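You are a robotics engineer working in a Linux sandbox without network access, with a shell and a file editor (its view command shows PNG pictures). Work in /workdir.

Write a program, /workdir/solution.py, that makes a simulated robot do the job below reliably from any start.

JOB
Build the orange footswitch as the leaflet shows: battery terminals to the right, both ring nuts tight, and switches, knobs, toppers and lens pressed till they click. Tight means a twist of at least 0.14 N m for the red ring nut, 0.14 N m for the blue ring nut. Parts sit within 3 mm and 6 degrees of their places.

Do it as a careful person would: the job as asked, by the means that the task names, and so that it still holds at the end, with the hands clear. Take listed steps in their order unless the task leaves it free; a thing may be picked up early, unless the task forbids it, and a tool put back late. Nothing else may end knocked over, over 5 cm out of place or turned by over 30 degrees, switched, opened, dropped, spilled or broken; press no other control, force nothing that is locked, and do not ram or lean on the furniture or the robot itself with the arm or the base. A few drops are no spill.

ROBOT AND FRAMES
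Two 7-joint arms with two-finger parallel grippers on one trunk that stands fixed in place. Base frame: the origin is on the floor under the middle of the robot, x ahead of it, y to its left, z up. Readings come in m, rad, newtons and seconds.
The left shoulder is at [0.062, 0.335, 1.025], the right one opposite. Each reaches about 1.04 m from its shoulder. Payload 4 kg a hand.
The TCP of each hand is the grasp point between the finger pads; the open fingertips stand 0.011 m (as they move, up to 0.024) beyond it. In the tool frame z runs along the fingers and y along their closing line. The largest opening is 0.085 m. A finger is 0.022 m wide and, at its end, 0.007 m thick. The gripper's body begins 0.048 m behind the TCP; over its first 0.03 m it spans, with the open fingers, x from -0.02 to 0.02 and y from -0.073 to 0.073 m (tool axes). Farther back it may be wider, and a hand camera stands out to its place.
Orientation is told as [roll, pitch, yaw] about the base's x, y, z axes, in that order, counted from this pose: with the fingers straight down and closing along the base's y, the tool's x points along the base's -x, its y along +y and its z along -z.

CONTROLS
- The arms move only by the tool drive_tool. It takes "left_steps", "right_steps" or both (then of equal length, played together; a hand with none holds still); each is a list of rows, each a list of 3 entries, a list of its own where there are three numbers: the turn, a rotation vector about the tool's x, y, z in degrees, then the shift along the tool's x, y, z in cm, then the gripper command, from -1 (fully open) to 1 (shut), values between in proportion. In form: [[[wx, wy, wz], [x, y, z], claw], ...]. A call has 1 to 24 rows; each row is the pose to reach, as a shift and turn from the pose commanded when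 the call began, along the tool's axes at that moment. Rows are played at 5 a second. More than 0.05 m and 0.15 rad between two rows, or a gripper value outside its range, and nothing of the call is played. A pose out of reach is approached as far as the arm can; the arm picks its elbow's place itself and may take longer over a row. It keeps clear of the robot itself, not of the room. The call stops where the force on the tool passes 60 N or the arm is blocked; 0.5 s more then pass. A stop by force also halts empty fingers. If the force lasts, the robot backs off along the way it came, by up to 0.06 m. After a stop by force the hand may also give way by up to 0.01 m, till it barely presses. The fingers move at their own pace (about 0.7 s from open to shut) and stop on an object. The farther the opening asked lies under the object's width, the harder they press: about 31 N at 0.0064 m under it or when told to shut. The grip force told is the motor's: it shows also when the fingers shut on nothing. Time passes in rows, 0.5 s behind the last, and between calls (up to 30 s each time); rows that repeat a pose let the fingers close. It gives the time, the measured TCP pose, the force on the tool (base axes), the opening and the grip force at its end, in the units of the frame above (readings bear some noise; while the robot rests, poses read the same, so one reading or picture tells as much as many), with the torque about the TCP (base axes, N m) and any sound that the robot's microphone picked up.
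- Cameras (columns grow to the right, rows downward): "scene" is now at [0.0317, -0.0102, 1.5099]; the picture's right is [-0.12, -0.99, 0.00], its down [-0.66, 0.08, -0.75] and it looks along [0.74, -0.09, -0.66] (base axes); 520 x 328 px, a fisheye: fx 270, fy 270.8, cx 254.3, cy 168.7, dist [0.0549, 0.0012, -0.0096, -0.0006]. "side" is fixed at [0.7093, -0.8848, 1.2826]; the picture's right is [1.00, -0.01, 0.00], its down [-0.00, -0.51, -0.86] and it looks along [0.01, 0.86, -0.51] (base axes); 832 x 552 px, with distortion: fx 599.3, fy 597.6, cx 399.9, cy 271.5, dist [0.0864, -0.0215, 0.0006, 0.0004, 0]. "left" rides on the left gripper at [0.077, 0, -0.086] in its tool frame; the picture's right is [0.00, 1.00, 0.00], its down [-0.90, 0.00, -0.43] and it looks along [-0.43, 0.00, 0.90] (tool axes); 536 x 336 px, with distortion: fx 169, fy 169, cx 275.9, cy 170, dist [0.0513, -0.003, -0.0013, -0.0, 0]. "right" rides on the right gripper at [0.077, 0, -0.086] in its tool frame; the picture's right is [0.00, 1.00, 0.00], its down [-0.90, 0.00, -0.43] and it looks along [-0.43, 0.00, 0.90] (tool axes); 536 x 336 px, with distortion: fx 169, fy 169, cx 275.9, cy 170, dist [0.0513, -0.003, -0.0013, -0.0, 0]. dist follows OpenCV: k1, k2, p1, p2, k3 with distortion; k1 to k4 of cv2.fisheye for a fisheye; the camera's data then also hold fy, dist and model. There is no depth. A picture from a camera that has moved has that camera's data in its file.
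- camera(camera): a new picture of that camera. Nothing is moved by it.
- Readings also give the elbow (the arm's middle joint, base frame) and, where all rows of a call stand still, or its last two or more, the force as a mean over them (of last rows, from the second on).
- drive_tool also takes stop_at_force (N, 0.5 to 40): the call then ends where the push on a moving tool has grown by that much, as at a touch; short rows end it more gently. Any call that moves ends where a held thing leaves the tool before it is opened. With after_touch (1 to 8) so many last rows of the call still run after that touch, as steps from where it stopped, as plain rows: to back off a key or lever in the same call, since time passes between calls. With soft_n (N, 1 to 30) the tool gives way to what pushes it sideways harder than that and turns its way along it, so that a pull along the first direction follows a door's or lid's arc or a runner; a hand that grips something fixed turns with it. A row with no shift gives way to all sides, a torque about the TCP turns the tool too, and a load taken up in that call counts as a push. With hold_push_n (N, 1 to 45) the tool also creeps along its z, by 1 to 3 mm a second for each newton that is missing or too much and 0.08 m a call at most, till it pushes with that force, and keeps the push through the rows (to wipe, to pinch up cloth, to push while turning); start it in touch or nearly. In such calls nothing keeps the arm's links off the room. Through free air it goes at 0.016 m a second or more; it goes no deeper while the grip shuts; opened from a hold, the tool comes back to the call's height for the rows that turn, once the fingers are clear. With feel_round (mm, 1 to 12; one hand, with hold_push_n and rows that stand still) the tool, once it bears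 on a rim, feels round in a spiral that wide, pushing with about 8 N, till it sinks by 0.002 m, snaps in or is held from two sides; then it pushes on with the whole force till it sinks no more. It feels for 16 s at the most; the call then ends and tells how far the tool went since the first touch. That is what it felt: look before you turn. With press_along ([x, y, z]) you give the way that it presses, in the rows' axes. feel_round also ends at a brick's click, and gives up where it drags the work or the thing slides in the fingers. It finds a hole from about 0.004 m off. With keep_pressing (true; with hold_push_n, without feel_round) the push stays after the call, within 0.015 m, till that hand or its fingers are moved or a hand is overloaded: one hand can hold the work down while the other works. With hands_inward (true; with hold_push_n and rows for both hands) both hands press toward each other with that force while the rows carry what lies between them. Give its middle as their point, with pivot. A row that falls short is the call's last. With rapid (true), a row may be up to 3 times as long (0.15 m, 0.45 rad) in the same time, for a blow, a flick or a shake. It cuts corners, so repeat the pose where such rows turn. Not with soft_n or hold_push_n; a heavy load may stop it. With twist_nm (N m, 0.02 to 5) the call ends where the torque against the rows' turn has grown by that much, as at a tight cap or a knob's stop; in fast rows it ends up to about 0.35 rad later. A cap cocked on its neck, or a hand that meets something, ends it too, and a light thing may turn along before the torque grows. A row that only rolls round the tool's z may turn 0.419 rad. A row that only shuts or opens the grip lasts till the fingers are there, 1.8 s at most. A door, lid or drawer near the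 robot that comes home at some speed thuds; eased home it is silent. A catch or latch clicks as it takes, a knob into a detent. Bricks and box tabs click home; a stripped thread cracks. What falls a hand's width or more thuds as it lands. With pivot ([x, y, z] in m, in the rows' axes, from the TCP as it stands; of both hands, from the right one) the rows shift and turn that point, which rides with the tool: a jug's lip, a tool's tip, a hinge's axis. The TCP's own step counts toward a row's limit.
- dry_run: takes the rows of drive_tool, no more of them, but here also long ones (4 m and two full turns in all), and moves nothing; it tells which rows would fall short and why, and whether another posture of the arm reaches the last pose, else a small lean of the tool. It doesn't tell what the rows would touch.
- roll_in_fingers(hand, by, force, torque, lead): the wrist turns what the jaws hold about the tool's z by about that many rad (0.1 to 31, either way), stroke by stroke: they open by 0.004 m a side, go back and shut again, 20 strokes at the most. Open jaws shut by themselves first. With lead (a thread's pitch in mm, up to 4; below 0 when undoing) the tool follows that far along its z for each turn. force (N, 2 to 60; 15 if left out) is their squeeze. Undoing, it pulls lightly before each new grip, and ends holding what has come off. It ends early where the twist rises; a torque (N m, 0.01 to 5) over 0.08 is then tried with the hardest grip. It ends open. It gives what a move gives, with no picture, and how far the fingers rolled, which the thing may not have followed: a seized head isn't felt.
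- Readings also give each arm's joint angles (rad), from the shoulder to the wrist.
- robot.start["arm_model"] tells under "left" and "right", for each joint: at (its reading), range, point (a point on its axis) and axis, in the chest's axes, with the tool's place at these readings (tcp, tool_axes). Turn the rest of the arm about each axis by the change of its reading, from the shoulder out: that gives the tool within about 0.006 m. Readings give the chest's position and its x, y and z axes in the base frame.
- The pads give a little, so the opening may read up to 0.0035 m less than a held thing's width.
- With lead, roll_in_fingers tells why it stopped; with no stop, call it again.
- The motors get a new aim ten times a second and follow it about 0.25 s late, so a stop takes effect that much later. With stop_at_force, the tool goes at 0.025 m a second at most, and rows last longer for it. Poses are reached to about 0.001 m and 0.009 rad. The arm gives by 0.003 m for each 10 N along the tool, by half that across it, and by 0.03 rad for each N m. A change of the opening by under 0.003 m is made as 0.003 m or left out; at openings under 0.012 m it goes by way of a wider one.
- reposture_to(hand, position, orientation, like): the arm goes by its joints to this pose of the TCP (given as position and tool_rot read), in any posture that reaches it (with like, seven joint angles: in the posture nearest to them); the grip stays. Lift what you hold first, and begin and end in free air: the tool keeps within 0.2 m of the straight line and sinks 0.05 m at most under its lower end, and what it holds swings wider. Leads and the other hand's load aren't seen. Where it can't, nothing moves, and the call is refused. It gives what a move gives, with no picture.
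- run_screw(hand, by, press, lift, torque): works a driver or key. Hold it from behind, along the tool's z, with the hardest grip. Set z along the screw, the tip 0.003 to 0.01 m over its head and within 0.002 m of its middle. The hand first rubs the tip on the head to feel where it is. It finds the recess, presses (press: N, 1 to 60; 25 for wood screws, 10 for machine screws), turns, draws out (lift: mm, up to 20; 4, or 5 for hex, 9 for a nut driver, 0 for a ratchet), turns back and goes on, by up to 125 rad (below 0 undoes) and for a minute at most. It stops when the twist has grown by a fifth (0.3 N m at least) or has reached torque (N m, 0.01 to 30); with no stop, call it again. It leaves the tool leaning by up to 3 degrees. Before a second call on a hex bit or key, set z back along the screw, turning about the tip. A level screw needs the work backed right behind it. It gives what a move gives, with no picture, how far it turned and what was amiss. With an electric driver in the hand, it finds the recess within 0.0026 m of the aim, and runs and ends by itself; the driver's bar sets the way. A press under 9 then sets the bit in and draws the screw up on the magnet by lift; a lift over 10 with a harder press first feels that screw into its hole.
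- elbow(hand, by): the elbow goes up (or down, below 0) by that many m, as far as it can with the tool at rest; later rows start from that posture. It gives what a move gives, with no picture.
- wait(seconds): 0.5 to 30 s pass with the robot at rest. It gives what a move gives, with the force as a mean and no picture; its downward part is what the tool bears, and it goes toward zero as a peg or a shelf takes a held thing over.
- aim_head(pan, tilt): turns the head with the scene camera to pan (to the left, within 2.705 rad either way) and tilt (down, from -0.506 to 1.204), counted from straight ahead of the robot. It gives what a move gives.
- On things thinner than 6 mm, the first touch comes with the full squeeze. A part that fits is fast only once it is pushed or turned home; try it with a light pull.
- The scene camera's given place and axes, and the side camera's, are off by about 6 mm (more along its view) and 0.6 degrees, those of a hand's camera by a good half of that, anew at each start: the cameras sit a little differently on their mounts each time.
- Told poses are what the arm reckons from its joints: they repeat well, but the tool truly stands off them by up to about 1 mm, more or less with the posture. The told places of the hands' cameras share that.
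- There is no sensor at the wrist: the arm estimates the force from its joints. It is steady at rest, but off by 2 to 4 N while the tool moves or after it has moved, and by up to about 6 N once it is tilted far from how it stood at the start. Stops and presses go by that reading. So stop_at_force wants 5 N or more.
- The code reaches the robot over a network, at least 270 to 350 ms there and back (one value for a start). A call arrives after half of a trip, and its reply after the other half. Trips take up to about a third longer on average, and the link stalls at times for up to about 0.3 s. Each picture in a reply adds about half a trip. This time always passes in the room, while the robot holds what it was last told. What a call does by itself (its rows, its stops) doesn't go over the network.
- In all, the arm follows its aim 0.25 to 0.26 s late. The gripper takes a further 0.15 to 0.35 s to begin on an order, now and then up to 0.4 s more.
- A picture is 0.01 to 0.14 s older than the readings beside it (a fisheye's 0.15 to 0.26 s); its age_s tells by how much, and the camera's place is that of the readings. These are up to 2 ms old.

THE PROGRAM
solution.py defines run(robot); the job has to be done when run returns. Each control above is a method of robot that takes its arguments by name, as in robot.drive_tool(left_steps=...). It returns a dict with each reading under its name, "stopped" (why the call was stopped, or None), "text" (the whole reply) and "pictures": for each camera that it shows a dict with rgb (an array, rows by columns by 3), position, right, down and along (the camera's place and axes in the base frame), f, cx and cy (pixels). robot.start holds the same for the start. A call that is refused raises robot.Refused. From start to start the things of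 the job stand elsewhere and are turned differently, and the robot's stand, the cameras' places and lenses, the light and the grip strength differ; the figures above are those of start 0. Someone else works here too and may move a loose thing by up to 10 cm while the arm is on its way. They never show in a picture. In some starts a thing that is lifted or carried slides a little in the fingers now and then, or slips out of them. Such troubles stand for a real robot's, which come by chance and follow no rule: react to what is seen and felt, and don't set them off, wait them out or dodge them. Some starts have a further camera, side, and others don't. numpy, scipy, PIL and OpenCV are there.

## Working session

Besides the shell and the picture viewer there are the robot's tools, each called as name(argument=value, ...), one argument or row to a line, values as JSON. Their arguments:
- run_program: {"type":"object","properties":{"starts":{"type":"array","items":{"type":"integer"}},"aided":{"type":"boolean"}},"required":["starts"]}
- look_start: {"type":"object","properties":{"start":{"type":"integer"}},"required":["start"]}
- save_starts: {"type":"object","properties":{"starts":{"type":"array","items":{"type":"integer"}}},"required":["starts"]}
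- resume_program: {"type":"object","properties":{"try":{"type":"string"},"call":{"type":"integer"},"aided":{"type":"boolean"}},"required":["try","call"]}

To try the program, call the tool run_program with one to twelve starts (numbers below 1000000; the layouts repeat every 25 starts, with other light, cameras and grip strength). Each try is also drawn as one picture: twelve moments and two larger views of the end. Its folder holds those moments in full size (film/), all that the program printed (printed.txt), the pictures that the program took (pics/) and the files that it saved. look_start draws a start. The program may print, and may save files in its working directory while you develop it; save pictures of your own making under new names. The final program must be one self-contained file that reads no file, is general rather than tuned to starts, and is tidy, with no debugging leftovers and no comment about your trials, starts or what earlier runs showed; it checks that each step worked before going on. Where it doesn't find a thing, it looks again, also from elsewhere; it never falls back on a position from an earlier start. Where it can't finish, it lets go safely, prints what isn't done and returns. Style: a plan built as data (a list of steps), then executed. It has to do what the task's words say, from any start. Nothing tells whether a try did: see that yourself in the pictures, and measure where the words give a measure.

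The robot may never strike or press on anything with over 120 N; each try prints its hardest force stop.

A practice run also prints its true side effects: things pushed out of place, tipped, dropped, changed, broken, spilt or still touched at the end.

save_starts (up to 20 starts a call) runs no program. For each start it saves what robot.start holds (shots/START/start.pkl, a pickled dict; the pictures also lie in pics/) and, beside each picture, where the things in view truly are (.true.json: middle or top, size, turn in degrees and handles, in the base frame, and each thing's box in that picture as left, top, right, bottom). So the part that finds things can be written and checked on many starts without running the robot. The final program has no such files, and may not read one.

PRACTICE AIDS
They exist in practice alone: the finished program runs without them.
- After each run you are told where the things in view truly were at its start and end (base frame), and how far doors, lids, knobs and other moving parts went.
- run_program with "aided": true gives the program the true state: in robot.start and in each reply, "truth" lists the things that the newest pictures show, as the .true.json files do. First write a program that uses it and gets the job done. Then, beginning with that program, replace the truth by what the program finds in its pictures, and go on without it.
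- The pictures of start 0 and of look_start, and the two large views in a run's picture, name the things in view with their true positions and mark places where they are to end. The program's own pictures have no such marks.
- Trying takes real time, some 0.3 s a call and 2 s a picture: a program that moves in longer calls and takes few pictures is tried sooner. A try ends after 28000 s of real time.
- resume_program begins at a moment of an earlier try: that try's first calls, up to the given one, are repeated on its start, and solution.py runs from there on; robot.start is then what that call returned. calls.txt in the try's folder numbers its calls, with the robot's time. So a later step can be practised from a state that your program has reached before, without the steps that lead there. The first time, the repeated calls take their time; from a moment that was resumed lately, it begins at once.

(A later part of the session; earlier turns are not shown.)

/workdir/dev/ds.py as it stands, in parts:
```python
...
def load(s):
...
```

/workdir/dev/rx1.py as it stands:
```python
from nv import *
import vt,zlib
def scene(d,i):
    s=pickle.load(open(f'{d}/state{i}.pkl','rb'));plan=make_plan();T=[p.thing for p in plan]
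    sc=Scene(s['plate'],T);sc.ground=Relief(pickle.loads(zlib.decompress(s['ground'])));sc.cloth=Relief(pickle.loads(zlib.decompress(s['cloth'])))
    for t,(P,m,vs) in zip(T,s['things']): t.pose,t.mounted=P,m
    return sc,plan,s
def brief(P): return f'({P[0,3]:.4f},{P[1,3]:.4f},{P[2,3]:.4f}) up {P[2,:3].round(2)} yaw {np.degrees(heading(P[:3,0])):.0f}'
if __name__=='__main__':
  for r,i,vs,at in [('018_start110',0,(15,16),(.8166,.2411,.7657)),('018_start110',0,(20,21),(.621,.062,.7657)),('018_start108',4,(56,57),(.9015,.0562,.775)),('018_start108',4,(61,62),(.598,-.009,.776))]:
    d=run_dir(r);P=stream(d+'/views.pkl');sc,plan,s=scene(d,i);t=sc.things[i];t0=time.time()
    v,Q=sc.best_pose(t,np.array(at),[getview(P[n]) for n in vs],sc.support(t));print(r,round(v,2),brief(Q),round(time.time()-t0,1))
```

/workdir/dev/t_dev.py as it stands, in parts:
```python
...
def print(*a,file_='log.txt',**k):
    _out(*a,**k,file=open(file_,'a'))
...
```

View /workdir/dev/a.png

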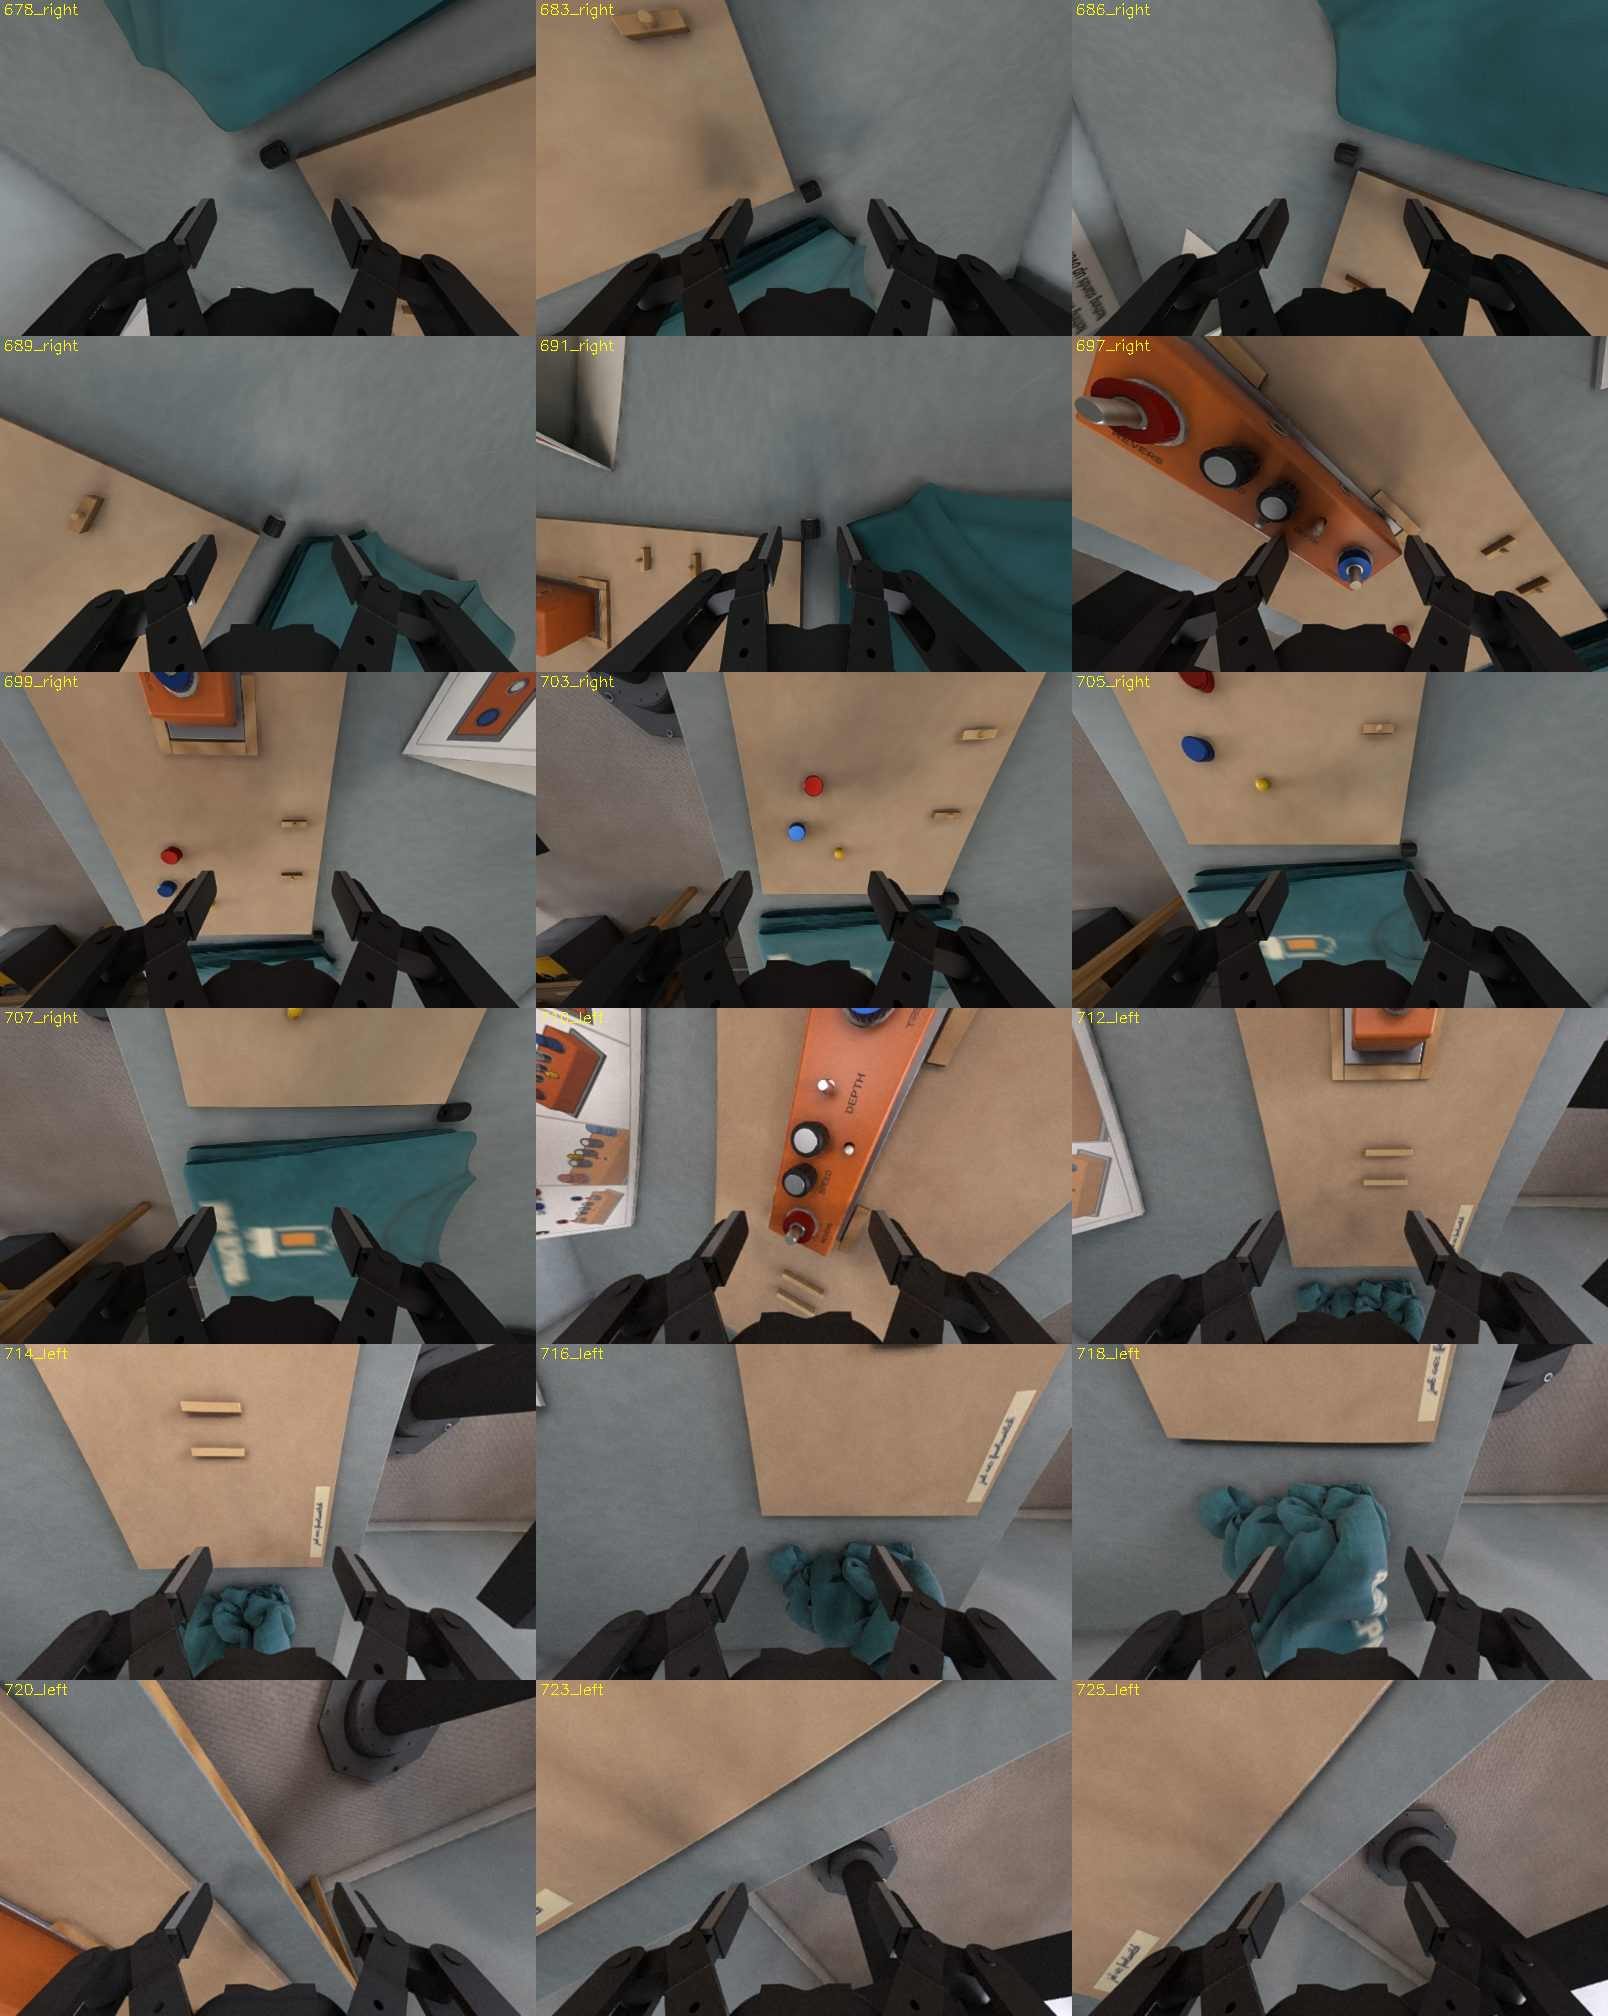

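```bash
cd /workdir/dev; cat lens1.py; ls ../runs/032_start10014/pics | head -50 | tr '\n' ' '; cat ../runs/032_start10014/pics/691_right.json; python3 - <<'E'
import json,glob,numpy as np,re
out=[]
for f in glob.glob('/workdir/runs/032_start10014/pics/*.json'):
    j=json.load(open(f));n=int(re.findall(r'(\d+)_[lr]',f)[-1]) if ('left' in f or 'right' in f) else -1
    if n>0 and 'position' in j:
        p=np.array(j['position']);A=np.array([j['right'],j['down'],j['along']]).T
        L=np.arcsin(.4303);M=np.array([[0,1,0],[-np.cos(L),0,-np.sin(L)],[-np.sin(L),0,np.cos(L)]]).T
        R=A@M.T;t=p-R@[.077,0,-.0864];out.append((n,f.split('/')[-1][:-5],t.round(3),R[:,2].round(2)))
out.sort(key=lambda x:x[0])
print(' '.join(f'{o[1]}{o[2][:2]}' for o in out if o[0]>755 and (o[2][0]>.8 or o[0]>1480)))
E
```

```text
from nv import *
data=pickle.load(open('lensdata.pkl','rb'))
sel=[x for x in data if x['tilt'] not in (0,None)]
seen=set();ims=[]
for x in sel[::-1]:
  for p in x['views']:
    key=p[0]['rgb'].tobytes()[:99999]
    if key in seen: continue
    seen.add(key);v=getview(p);c=v.project(x['P'][:3,3]).round().astype(int);w=np.s_[c[1]-18:c[1]+18,c[0]-18:c[0]+18]
    up=lambda a:cv2.resize((np.clip(a,0,1)*255).astype(np.uint8),(108,108),interpolation=cv2.INTER_NEAREST)
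    g=lambda a:np.dstack([up(a)]*3)
    if v.rgb[w].shape[:2]!=(36,36): continue
    ims.append(np.hstack([cv2.putText(up(v.rgb[w]),str(int(x['tilt'])),(2,10),0,.35,(0,0,0),1),g(v.map('yellow')[w]),g(v.map('recess')[w])]))
ims=ims[:60];W=5;ims+=[ims[0]*0]*(-len(ims)%W)
Image.fromarray(np.vstack([np.hstack(ims[i:i+W]) for i in range(0,len(ims),W)])).save('a.png')
000_left.json 000_left.png 000_right.json 000_right.png 000_scene.json 000_scene.png 000_side.json 000_side.png 008_right.json 008_right.png 011_right.json 011_right.png 013_right.json 013_right.png 016_right.json 016_right.png 018_right.json 018_right.png 020_right.json 020_right.png 023_right.json 023_right.png 025_right.json 025_right.png 030_left.json 030_left.png 032_left.json 032_left.png 035_left.json 035_left.png 037_left.json 037_left.png 039_left.json 039_left.png 042_left.json 042_left.png 044_left.json 044_left.png 054_left.json 054_left.png 057_left.json 057_left.png 059_left.json 059_left.png 067_left.json 067_left.png 074_left.json 074_left.png 077_left.json 077_left.png {"position": [0.874, -0.5536, 0.9145], "right": [0.0169, -0.9623, -0.2714], "down": [-0.9972, -0.036, 0.0657], "along": [-0.073, 0.2696, -0.9603], "f": 169.0, "cx": 275.9, "cy": 170.0, "fy": 169.0, "dist": [0.0513, -0.003, -0.0013, -0.0, 0], "model": "radial", "age_s": 0.037}808_right[ 0.83  -0.544] 825_right[ 0.83  -0.231] 857_right[ 0.841 -0.481] 861_right[ 0.825 -0.494] 864_right[ 0.815 -0.484] 867_right[ 0.832 -0.502] 871_right[ 0.829 -0.559] 875_right[ 0.825 -0.554] 878_right[ 0.83  -0.544] 886_right[ 0.843 -0.282] 947_right[ 0.836 -0.462] 954_right[ 0.831 -0.544] 957_right[ 0.842 -0.281] 965_right[ 0.829 -0.071] 1110_right[ 0.831 -0.545] 1303_right[ 0.831 -0.129] 1305_right[ 0.842 -0.282] 1312_left[0.83  0.089] 1321_right[ 0.844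 -0.39 ] 1423_right[ 0.841 -0.481] 1427_right[ 0.824 -0.494] 1430_right[ 0.815 -0.485] 1433_right[ 0.833 -0.502] 1436_right[ 0.829 -0.559] 1440_right[ 0.825 -0.554] 1443_right[ 0.831 -0.545] 1445_right[ 0.836 -0.461] 1452_right[ 0.843 -0.282] 1483_right[ 0.477 -0.203] 1485_right[ 0.553 -0.258] 1487_right[ 0.551 -0.1  ] 1489_right[ 0.476 -0.068] 1493_right[ 0.481 -0.071] 1498_right[ 0.477 -0.059] 1502_right[ 0.476 -0.059] 1506_right[ 0.475 -0.066] 1508_right[ 0.551 -0.102] 1510_right[ 0.475 -0.393] 1514_right[ 0.478 -0.399] 1521_right[ 0.483 -0.391] 1523_right[ 0.481 -0.391] 1527_right[ 0.476 -0.394] 1534_right[ 0.532 -0.53 ] 1541_right[ 0.485 -0.51 ] 1545_right[ 0.695 -0.154] 1547_right[ 0.763 -0.297] 1549_right[ 0.623 -0.388] 1551_right[ 0.755 -0.476] 1553_right[ 0.643 -0.567] 1557_left[ 0.688 -0.046] 1559_left[0.734 0.106] 1561_left[0.623 0.187] 1563_left[0.763 0.277] 1565_left[0.643 0.367] 1568_right[ 0.534 -0.545] 1574_right[ 0.549 -0.513] 1576_right[ 0.554 -0.573] 1578_right[ 0.55  -0.418] 1580_right[ 0.69  -0.577] 1582_right[ 0.479 -0.684] 1586_right[ 0.479 -0.691] 1590_right[ 0.476 -0.691] 1598_right[ 0.491 -0.659] 1602_right[ 0.554 -0.573] 1604_right[ 0.6  -0.39] 1608_right[ 0.6   -0.397] 1610_right[ 0.6   -0.397] 1612_right[ 0.602 -0.39 ] 1616_right[ 0.559 -0.415] 1618_right[ 0.694 -0.414] 1620_right[ 0.84  -0.483] 1624_right[ 0.824 -0.495] 1627_right[ 0.816 -0.485] 1630_right[ 0.834 -0.521]
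```

```bash
cd /workdir; cmp solution.py dev/old/solution_032.py && echo same; wc -l solution.py; ls dev | head -80; ls dev/src; ls runs | tail -30
```

```text
same
1959 solution.py
ML.pkl
MR.pkl
a.png
alldata.pkl
alldata.py
b.png
bat1.py
bat2.py
bat3.py
bat4.py
build.py
c.png
cal1.py
cal2.py
cal3.py
cal4.py
cal9022.pkl
dbg1.py
det1.py
det2.py
det3.py
ds.py
e1.py
e2.py
e3.py
e4.py
e5.py
e_a.py
e_b.py
e_c.py
e_d.py
e_e.py
e_f.py
ed.py
el.py
ft1.py
ft2.py
g1.py
g2.py
geo.py
h1.py
h2.py
j6.py
j7.py
kin.py
lens1.py
lens2.py
lens3.py
lensdata.pkl
lensdata.py
lf.py
lib0.py
lib1.py
lint.py
look1.py
look2.py
look3.py
look4.py
look5.py
look6.py
m0.png
m1.png
m1.py
m2.png
mk.sh
mont.py
nv.py
old
p1.txt
p2.txt
p_new.txt
p_old.txt
pl1.py
pl2.py
pv.py
q.py
reg.py
reg_after.txt
reg_before.txt
rx1.py
10_base.py
15_shapes.py
20_vision.py
25_scene.py
30_arm.py
40_planner.py
50_plan.py
60_bench.py
70_porter.py
80_builder.py
90_main.py
030_start195
030_start197
030_start45
030_start47
030_start70
030_start72
030_start9022
030_start95
030_start97
031_start145
031_start172
031_start197
031_start28
031_start45
031_start47
031_start70
031_start95
031_start97
032_start10013
032_start10014
032_start10015
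032_start10016
032_start10017
032_start10018
032_start10019
032_start10020
032_start10021
032_start10022
032_start10023
032_start10024
```

```bash
cd /workdir/dev; cat src/20_vision*; cat t8021.py
```

```text
# ------------------------------------------------------------------ the gripper

_LOOK = np.arcsin(0.4303)
MOUNT = pose([0.077, 0, -0.0864], np.array([[0, 1, 0], [-np.cos(_LOOK), 0, -np.sin(_LOOK)],
                                            [-np.sin(_LOOK), 0, np.cos(_LOOK)]]).T)
WIDEST = 0.085


def tip_depth(width):
    """How far the fingertips stand beyond the TCP at this opening."""
    return np.sqrt(0.05715 ** 2 - (width / 2 - 0.0055) ** 2) - 0.0329


def finger_bodies(width):
    """Convex bodies that enclose the two fingers and the palm, in the tool frame."""
    w, tip = width / 2 / MM, tip_depth(width) / MM
    one = [box(22, (w, w + 7.5), (tip - 38, tip)),
           box(16, (w, w + 15), (tip - 45, tip - 12)),
           np.vstack([box(36, (w + 1, w + 22), (tip - 52, tip - 37)), box(39, (6, 22), (-85, -75)),
                      box(28, (w + 20, w + 32), (tip - 62, tip - 45)), box(28, (30, 64), (-95, -65))])]
    return one + [b * [1, -1, 1] for b in one] + [box(40, 76, (-95, -48))]


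def pads(width):
    """The two finger pads as a shape in the tool frame; only their inner edges and tips show clearly."""
    w, tip = width / 2 / MM + 0.1, tip_depth(width) / MM + 0.9
    a = np.radians([0, 30, 60, 90])
    corner = np.c_[5.7 + 5.3 * np.cos(a), tip - 5.3 + 5.3 * np.sin(a)]
    x, z = np.vstack([[[11, tip - 25]], corner, corner[::-1] * [-1, 1], [[-11, tip - 25]]]).T
    kind = Kind([Piece(np.vstack([np.c_[x, np.full(10, side * y), z] for y in (w, w + 6)]) * MM, "finger")
                 for side in (1, -1)])

    def clear(P):
        x, y, z = (P / MM).T
        return (z > tip - 24) & ((abs(y) < w + 0.01) & (x < 10.9) | (z > tip - 5.4) & (x > 5.6))

    return kind, clear


# ------------------------------------------------------------------ pictures

BENCH_HEIGHT = 0.757
BOARD_COLOUR = np.array([0.90, 0.73, 0.55])
# Hue from, hue to (degrees) and least saturation, once the board has been balanced to BOARD_COLOUR.
HUES = {"red": (-25, 16, 0.36), "orange": (13, 28, 0.55), "yellow": (38, 65, 0.52),
        "green": (62, 160, 0.17), "teal": (160, 198, 0.25), "blue": (196, 325, 0.24)}
DETAILS = {"cap", "hole", "busy", "recess"}


def ramp(x, at, width):
    return np.clip((x - at) / width + 0.5, 0, 1)


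def to_hsv(rgb):
    hsv = cv2.cvtColor(np.asarray(rgb, np.float32).reshape(1, -1, 3), cv2.COLOR_RGB2HSV)
    return np.moveaxis(hsv.reshape(rgb.shape), -1, 0)


def likeness(rgb, colour):
    """How well each pixel fits the named colour, from 0 to 1."""
    hue, sat, val = to_hsv(rgb)
    if colour == "dark":
        return ramp(-val, -0.39, 0.16) * ramp(-sat * val, -0.17, 0.06)
    if colour in ("finger", "hole"):
        return ramp(-val, -0.55, 0.45)
    if colour in ("white", "cap"):
        return ramp(-sat, -0.24, 0.14) * ramp(val, 0.55, 0.2)
    low, high, least = HUES[colour]
    # Shaded sides take on the board's tint: blue turns a dull purple, red turns brown.
    if colour == "blue":
        least = np.interp(hue, (235, 260), (least, 0.11))
    if colour == "red":
        high, least = np.interp(val, (0.3, 0.5), (21, high)), np.interp(wrap(hue, 360), (14, 19), (least, 0.58))
    off = np.abs(wrap(hue - (low + high) / 2, 360))
    return ramp(-off, -(high - low) / 2, 6) * ramp(sat, least, 0.14) * ramp(val, 0.07, 0.06)


def fill(image, points, value):
    """Paints the convex hull of the points."""
    hull = cv2.convexHull(np.clip(points, -4000, 4000).astype(np.float32))
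    cv2.fillConvexPoly(image, np.round(hull * 8).astype(np.int32), value, shift=3)
    return image


def disc(radius):
    return cv2.getStructuringElement(cv2.MORPH_ELLIPSE, (2 * radius + 1,) * 2)


class Camera:
    """What is known of a hand camera: its true place on the tool and how it renders the board."""

    def __init__(self):
        self.mount, self.board = MOUNT, None


class View:
    """A picture of a hand camera, freed of lens distortion and balanced on the board's colour."""

    def __init__(self, picture, camera, width):
        self.camera, self.width = camera, width
        self.focal = np.array([picture["f"], picture.get("fy", picture["f"])])
        self.centre = np.array([picture["cx"], picture["cy"]])
        axes = np.array([picture["right"], picture["down"], picture["along"]]).T
        self.tool = pose(picture["position"], turn(turn_of(axes))) @ inv(MOUNT)
        raw = np.asarray(picture["rgb"], np.float32) / 255
        self.size = np.array(raw.shape[1::-1])
        K = np.vstack([np.c_[np.diag(self.focal), self.centre], EZ])
        source = cv2.initUndistortRectifyMap(K, np.array(picture.get("dist", np.zeros(5)), float), None, K,
                                             tuple(self.size.tolist()), cv2.CV_32FC2)[0]
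        raw = np.clip(cv2.remap(raw, source, None, cv2.INTER_CUBIC, borderMode=cv2.BORDER_REPLICATE), 0, 1)
        self.framed = ((source > 2) & (source < self.size - 3)).all(-1)
        self.free = self.framed & ~self.paint(finger_bodies(width), inv(camera.mount), 3)
        self.balance(raw)
        self.rgb = (raw * (BOARD_COLOUR / camera.board)).astype(np.float32)
        self.maps = {}

    @property
    def eye(self):
        return self.tool @ self.camera.mount

    def balance(self, raw):
        """Follows how the camera renders the board, which takes up most of its first picture of the bench."""
        rows, cols = np.mgrid[2:self.size[1]:4, 2:self.size[0]:4].reshape(2, -1)
        x, y, _ = self.on_level(np.c_[cols, rows], BENCH_HEIGHT).T
        colours, bench = raw[rows, cols], self.free[rows, cols] & (x > 0.55) & (x < 0.83)
        if self.camera.board is None:
            self.camera.board = np.median(colours[bench & (abs(y) < 0.3)], 0)
        hue, sat, val = to_hsv(colours * (BOARD_COLOUR / self.camera.board))
        colours = colours[bench & (hue > 20) & (hue < 44) & (sat > 0.24) & (sat < 0.54) & (val > 0.35)]
        if len(colours) > 150:
            unclipped = colours[colours[:, 0] < 0.98]
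            tints = unclipped if len(unclipped) > 60 else colours
            self.camera.board = np.median(tints / tints[:, 1:2], 0) * np.percentile(colours[:, 1], 60)

    def pixels(self, C):
        """Pixels of points given in the camera's frame."""
        return C[..., :2] / np.maximum(C[..., 2:], 0.004) * self.focal + self.centre

    def project(self, X):
        return self.pixels(apply(inv(self.eye), X))

    def on_level(self, uv, z):
        eye = self.eye
        rays = np.c_[(uv - self.centre) / self.focal, np.ones(len(uv))] @ eye[:3, :3].T
        return eye[:3, 3] + rays * ((z - eye[2, 3]) / np.minimum(rays[:, 2], -1e-3))[:, None]

    def at(self, image, uv):
        """The image's values at these pixels; zero outside it."""
        inside = ((uv > -0.5) & (uv < self.size - 0.5)).all(-1)
        cols, rows = np.moveaxis(np.round(np.where(inside[..., None], uv, 0)).astype(int), -1, 0)
        return image[rows, cols] * inside

    def paint(self, bodies, place, grow):
        """Mask of convex bodies whose frame has this place in the camera's frame."""
        mask = np.zeros(self.size[::-1], np.uint8)
        for corners in bodies:
            fill(mask, self.pixels(apply(place, corners)), 1)
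        return cv2.dilate(mask, disc(grow)) > 0

    def map(self, colour):
        """Each pixel's likeness to a colour, to fine detail ("busy"), or to a dark recess in a bright colour."""
        if colour not in self.maps:
            smooth = cv2.GaussianBlur(self.rgb, (0, 0), 0.6)
            if colour == "busy":
                level = np.log(smooth.max(-1) + 0.1)
                slope = np.hypot(cv2.Sobel(level, -1, 1, 0), cv2.Sobel(level, -1, 0, 1)) / 8
                self.maps[colour] = ramp(cv2.blur(slope, (3, 3)), 0.05, 0.06)
            elif colour == "recess":
                coloured = np.max([self.map("red"), self.map("blue"),
                                   cv2.morphologyEx(self.map("yellow"), cv2.MORPH_CLOSE, disc(4))], 0)
                level = smooth.max(-1) * coloured
                filled = cv2.morphologyEx(level, cv2.MORPH_CLOSE, disc(6))
                self.maps[colour] = cv2.dilate(ramp((filled - level) / (filled + 0.02), 0.12, 0.16), disc(1)) * coloured
            else:
                self.maps[colour] = likeness(smooth, colour)
        return self.maps[colour]

    def sample(self, uv):
        return cv2.remap(self.rgb, uv.astype(np.float32), None, cv2.INTER_LINEAR, borderMode=cv2.BORDER_REPLICATE)


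# ------------------------------------------------------------------ matching shapes to pictures

class Sight:
    """How a shape should appear in a view. `place` is its pose in the camera's frame.

    Only the pixels in `free` count, and only the points of the shape that `clear` accepts.
    """

    def __init__(self, view, kind, place, free, clear=None):
        self.view, self.kind, self.place, self.free, self.clear = view, kind, place, free, clear
        self.colours = [None] + [{"recess": kind.colour, "busy": None, "hole": None}.get(p.colour, p.colour)
                                 for p in kind.pieces]

    def pixels(self, P):
        return self.view.pixels(apply(self.place, P))

    def draw(self):
        """The window that holds the shape, its magnification, and the number of the piece at each place."""
        view, pieces = self.view, self.kind.pieces
        outlines = [self.pixels(p.corners) for p in pieces]
        margin = 2 + 0.005 * view.focal[0] / max(self.place[2, 3], 0.05)
        corners = np.vstack(outlines)
        low = np.clip(corners.min(0) - margin, 0, view.size - 2).astype(int)
        high = np.clip(corners.max(0) + margin, low + 2, view.size).astype(int)
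        zoom = int(np.clip(150 // (high - low).max(), 1, 4))
        labels = np.zeros((high - low)[::-1] * zoom, np.uint8)
        eye = inv(self.place)[2, 3]

        def distance(n):
            z = pieces[n].corners[:, 2]
            return max(z.min() - eye, eye - z.max(), 0)

        def inset(uv):
            uv = (uv - low + 0.5) * zoom - 0.5
            outward = uv - uv.mean(0)
            return uv - 0.45 * outward / (np.linalg.norm(outward, axis=1, keepdims=True) + 1e-9)

        for n in sorted(range(len(pieces)), key=distance, reverse=True):
            fill(labels, inset(outlines[n]), n + 1)
            if pieces[n].bore:
                near, far = (fill(np.zeros_like(labels), inset(self.pixels(ring)), 1) for ring in self.kind.bores[n])
                labels[(near & far) > 0] = 0
        return np.s_[low[1]:high[1], low[0]:high[0]], zoom, labels

    def tally(self):
        """Areas in pixels: where drawing and picture share the shape's colour, where either has it,
        where details are drawn, and where they are found."""
        window, _, labels = self.draw()
        free, own = self.free[window], self.kind.colour

        def share(chosen):
            image = cv2.LUT(labels, np.r_[chosen, np.zeros(256 - len(chosen))].astype(np.float32))
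            return cv2.resize(image, free.shape[::-1], interpolation=cv2.INTER_AREA)

        drawn = cv2.GaussianBlur(share([c == own for c in self.colours]), (3, 3), 0.6) * free
        seen = self.view.map(own)[window] * free
        sums = np.array([(drawn * seen).sum(), (drawn ** 2 + seen ** 2 - drawn * seen).sum(), 0, 0])
        for detail in {p.colour for p in self.kind.pieces} & DETAILS:
            drawn = share([False] + [p.colour == detail for p in self.kind.pieces]) * free
            sums[2:] += drawn.sum(), (drawn * self.view.map(detail)[window]).sum()
        return sums

    def rim(self, corners, spacing=1.5):
        """Points along the outline of a convex body, with their pixels and outward normals."""
        uv = self.pixels(corners)
        tails = cv2.convexHull(uv.astype(np.float32), returnPoints=False)[:, 0]
        heads = np.roll(tails, -1)
        sides = uv[heads] - uv[tails]
        lengths = np.linalg.norm(sides, axis=1) + 1e-9
        ends = np.cumsum(np.minimum(lengths, 600))
        along = np.arange(spacing / 2, ends[-1], max(spacing, ends[-1] / 250))
        k = np.searchsorted(ends, along)
        t = 1 - (ends[k] - along) / np.minimum(lengths, 600)[k]
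        P = corners[tails[k]] + t[:, None] * (corners[heads[k]] - corners[tails[k]])
        return P, self.pixels(P), np.c_[sides[k, 1], -sides[k, 0]] / lengths[k, None]

    def borders(self):
        """Yields the visible borders of each colour: the colour, points, pixels, and normals out of it."""
        window, zoom, labels = self.draw()
        low, colours = np.array([window[1].start, window[0].start]), np.array(self.colours, object)

        def label(uv):
            zoomed = np.round((uv - low + 0.5) * zoom - 0.5)
            cols, rows = np.clip(zoomed, 0, np.array(labels.shape[::-1]) - 1).astype(int).T
            return labels[rows, cols]

        for n, piece in enumerate(self.kind.pieces):
            for corners, sense in [(piece.corners, 1)] + [(ring, -1) for ring in self.kind.bores[n]]:
                P, uv, normal = self.rim(corners)
                normal = normal * sense
                inner, outer = label(uv - normal), label(uv + normal)
                keep = (inner == n + 1) & (colours[inner] != colours[outer]) & (apply(self.place, P)[:, 2] > 0.02)
                keep &= self.view.at(self.free, uv + 2 * normal) & self.view.at(self.free, uv - 2 * normal)
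                if self.clear:
                    keep &= self.clear(P)
                if self.colours[n + 1] is None:
                    colour, normal, keep = self.kind.colour, -normal, keep & (colours[outer] == self.kind.colour)
                else:
                    colour = self.colours[n + 1]
                if keep.any():
                    yield colour, P[keep], uv[keep], normal[keep]

    def match(self, reach):
        """Seeks each border in the picture, up to `reach` pixels off.

        Returns a row of point, pixel and normal for each find, and how many points were tried.
        """
        steps = np.arange(-reach - 2.5, reach + 2.6, 0.5)
        k = np.arange(5, len(steps) - 5)
        finds, tried = [np.zeros((0, 7))], 0
        for colour, P, uv, normal in self.borders():
            profile = self.view.sample(uv[:, None] + steps[:, None] * normal[:, None])
            sums = np.cumsum(np.c_[np.zeros(len(P)), likeness(profile, colour)], 1)
            drop = ((sums[:, k] - sums[:, k - 4]) - (sums[:, k + 5] - sums[:, k + 1])) / 4
            best = np.argmax(drop * (1 - 0.3 * (steps[k] / reach) ** 2), 1)
            rows, near = np.arange(len(P)), k[best][:, None] + np.arange(-3, 4)
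            slope = ((profile[rows[:, None], near + 1] - profile[rows[:, None], near - 1]) ** 2).sum(-1)
            weight = slope ** 2 * np.array([0.2, 0.6, 1, 1, 1, 0.6, 0.2]) + 1e-12
            edge = uv + ((weight * steps[near]).sum(1) / weight.sum(1))[:, None] * normal
            finds.append(np.c_[P, edge, normal][(drop[rows, best] > 0.4) & self.view.at(self.free, edge)])
            tried += len(P)
        return np.vstack(finds), tried


def score(sights):
    """How well the pictures show the shape: about 0.9 for a match, 0 for nothing."""
    shared, either, detailed, found = sum(sight.tally() for sight in sights) + np.zeros(4)
    return shared / (either + 10) + 0.2 * (found - 0.4 * detailed) / (detailed + 0.02 * either + 1)


def fit(sights, spread, reaches=(5, 3, 2), worth=np.inf):
    """Finds the numbers x for which the borders of sights(x) lie on the pictures' edges.

    `spread` tells how far each number may be from zero, and all edges together count as `worth`
    measurements at most. Returns x and the share of the borders that lies on an edge.
    """
    spread = np.asarray(spread, float)
    x, share = np.zeros(len(spread)), 0.0
    for reach in reaches:
        finds, tried = zip(*[sight.match(reach) for sight in sights(x)])
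        if sum(map(len, finds)) < 8:
            return x, 0.0

        def misses(x):
            return np.concatenate([((sight.pixels(f[:, :3]) - f[:, 3:5]) * f[:, 5:]).sum(1)
                                   for sight, f in zip(sights(x), finds)])

        r = misses(x)
        J = np.stack([(misses(x + 1e-5 * e) - r) / 1e-5 for e in np.eye(len(x))], 1)
        step = np.zeros(len(x))
        for _ in range(6):
            weight = min(worth / len(r), 1) / (1 + ((r + J @ step) / (0.25 * reach)) ** 2)
            step = -np.linalg.solve(J.T @ (J * weight[:, None]) + np.diag(spread ** -2),
                                    J.T @ (weight * r) + x / spread ** 2)
        x = x + step
        share = float((np.abs(r + J @ step) < 1.0).sum() / sum(tried))
    return x, share
from rx1 import *
d=run_dir('028_start8021');P=stream(d+'/views.pkl');sc,plan,s=scene(d,2);t=sc.things[2]
print(t.name,[(q.name,brief(q.pose)) for q in sc.things if q.kind is COVER])
views=[getview(P[n]) for n in (46,47)];sup=sc.support(t)
R=turn(swing(EX,EZ))
for at in [(.5973,.0332),(.5973,.0023),(.5973,.018)]:
  for yaw in (0,90,180,270):
    Q=pose([*at,.768],turn(yaw*DEG*EZ)@R);si=sc.witness(t,Q[:3,3],views)
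    v,W=sc.settle(t.kind,Q,si,sup);print(at,yaw,round(score(si(Q)),2),round(v,2),brief(W),W[:3,2].round(2))
```

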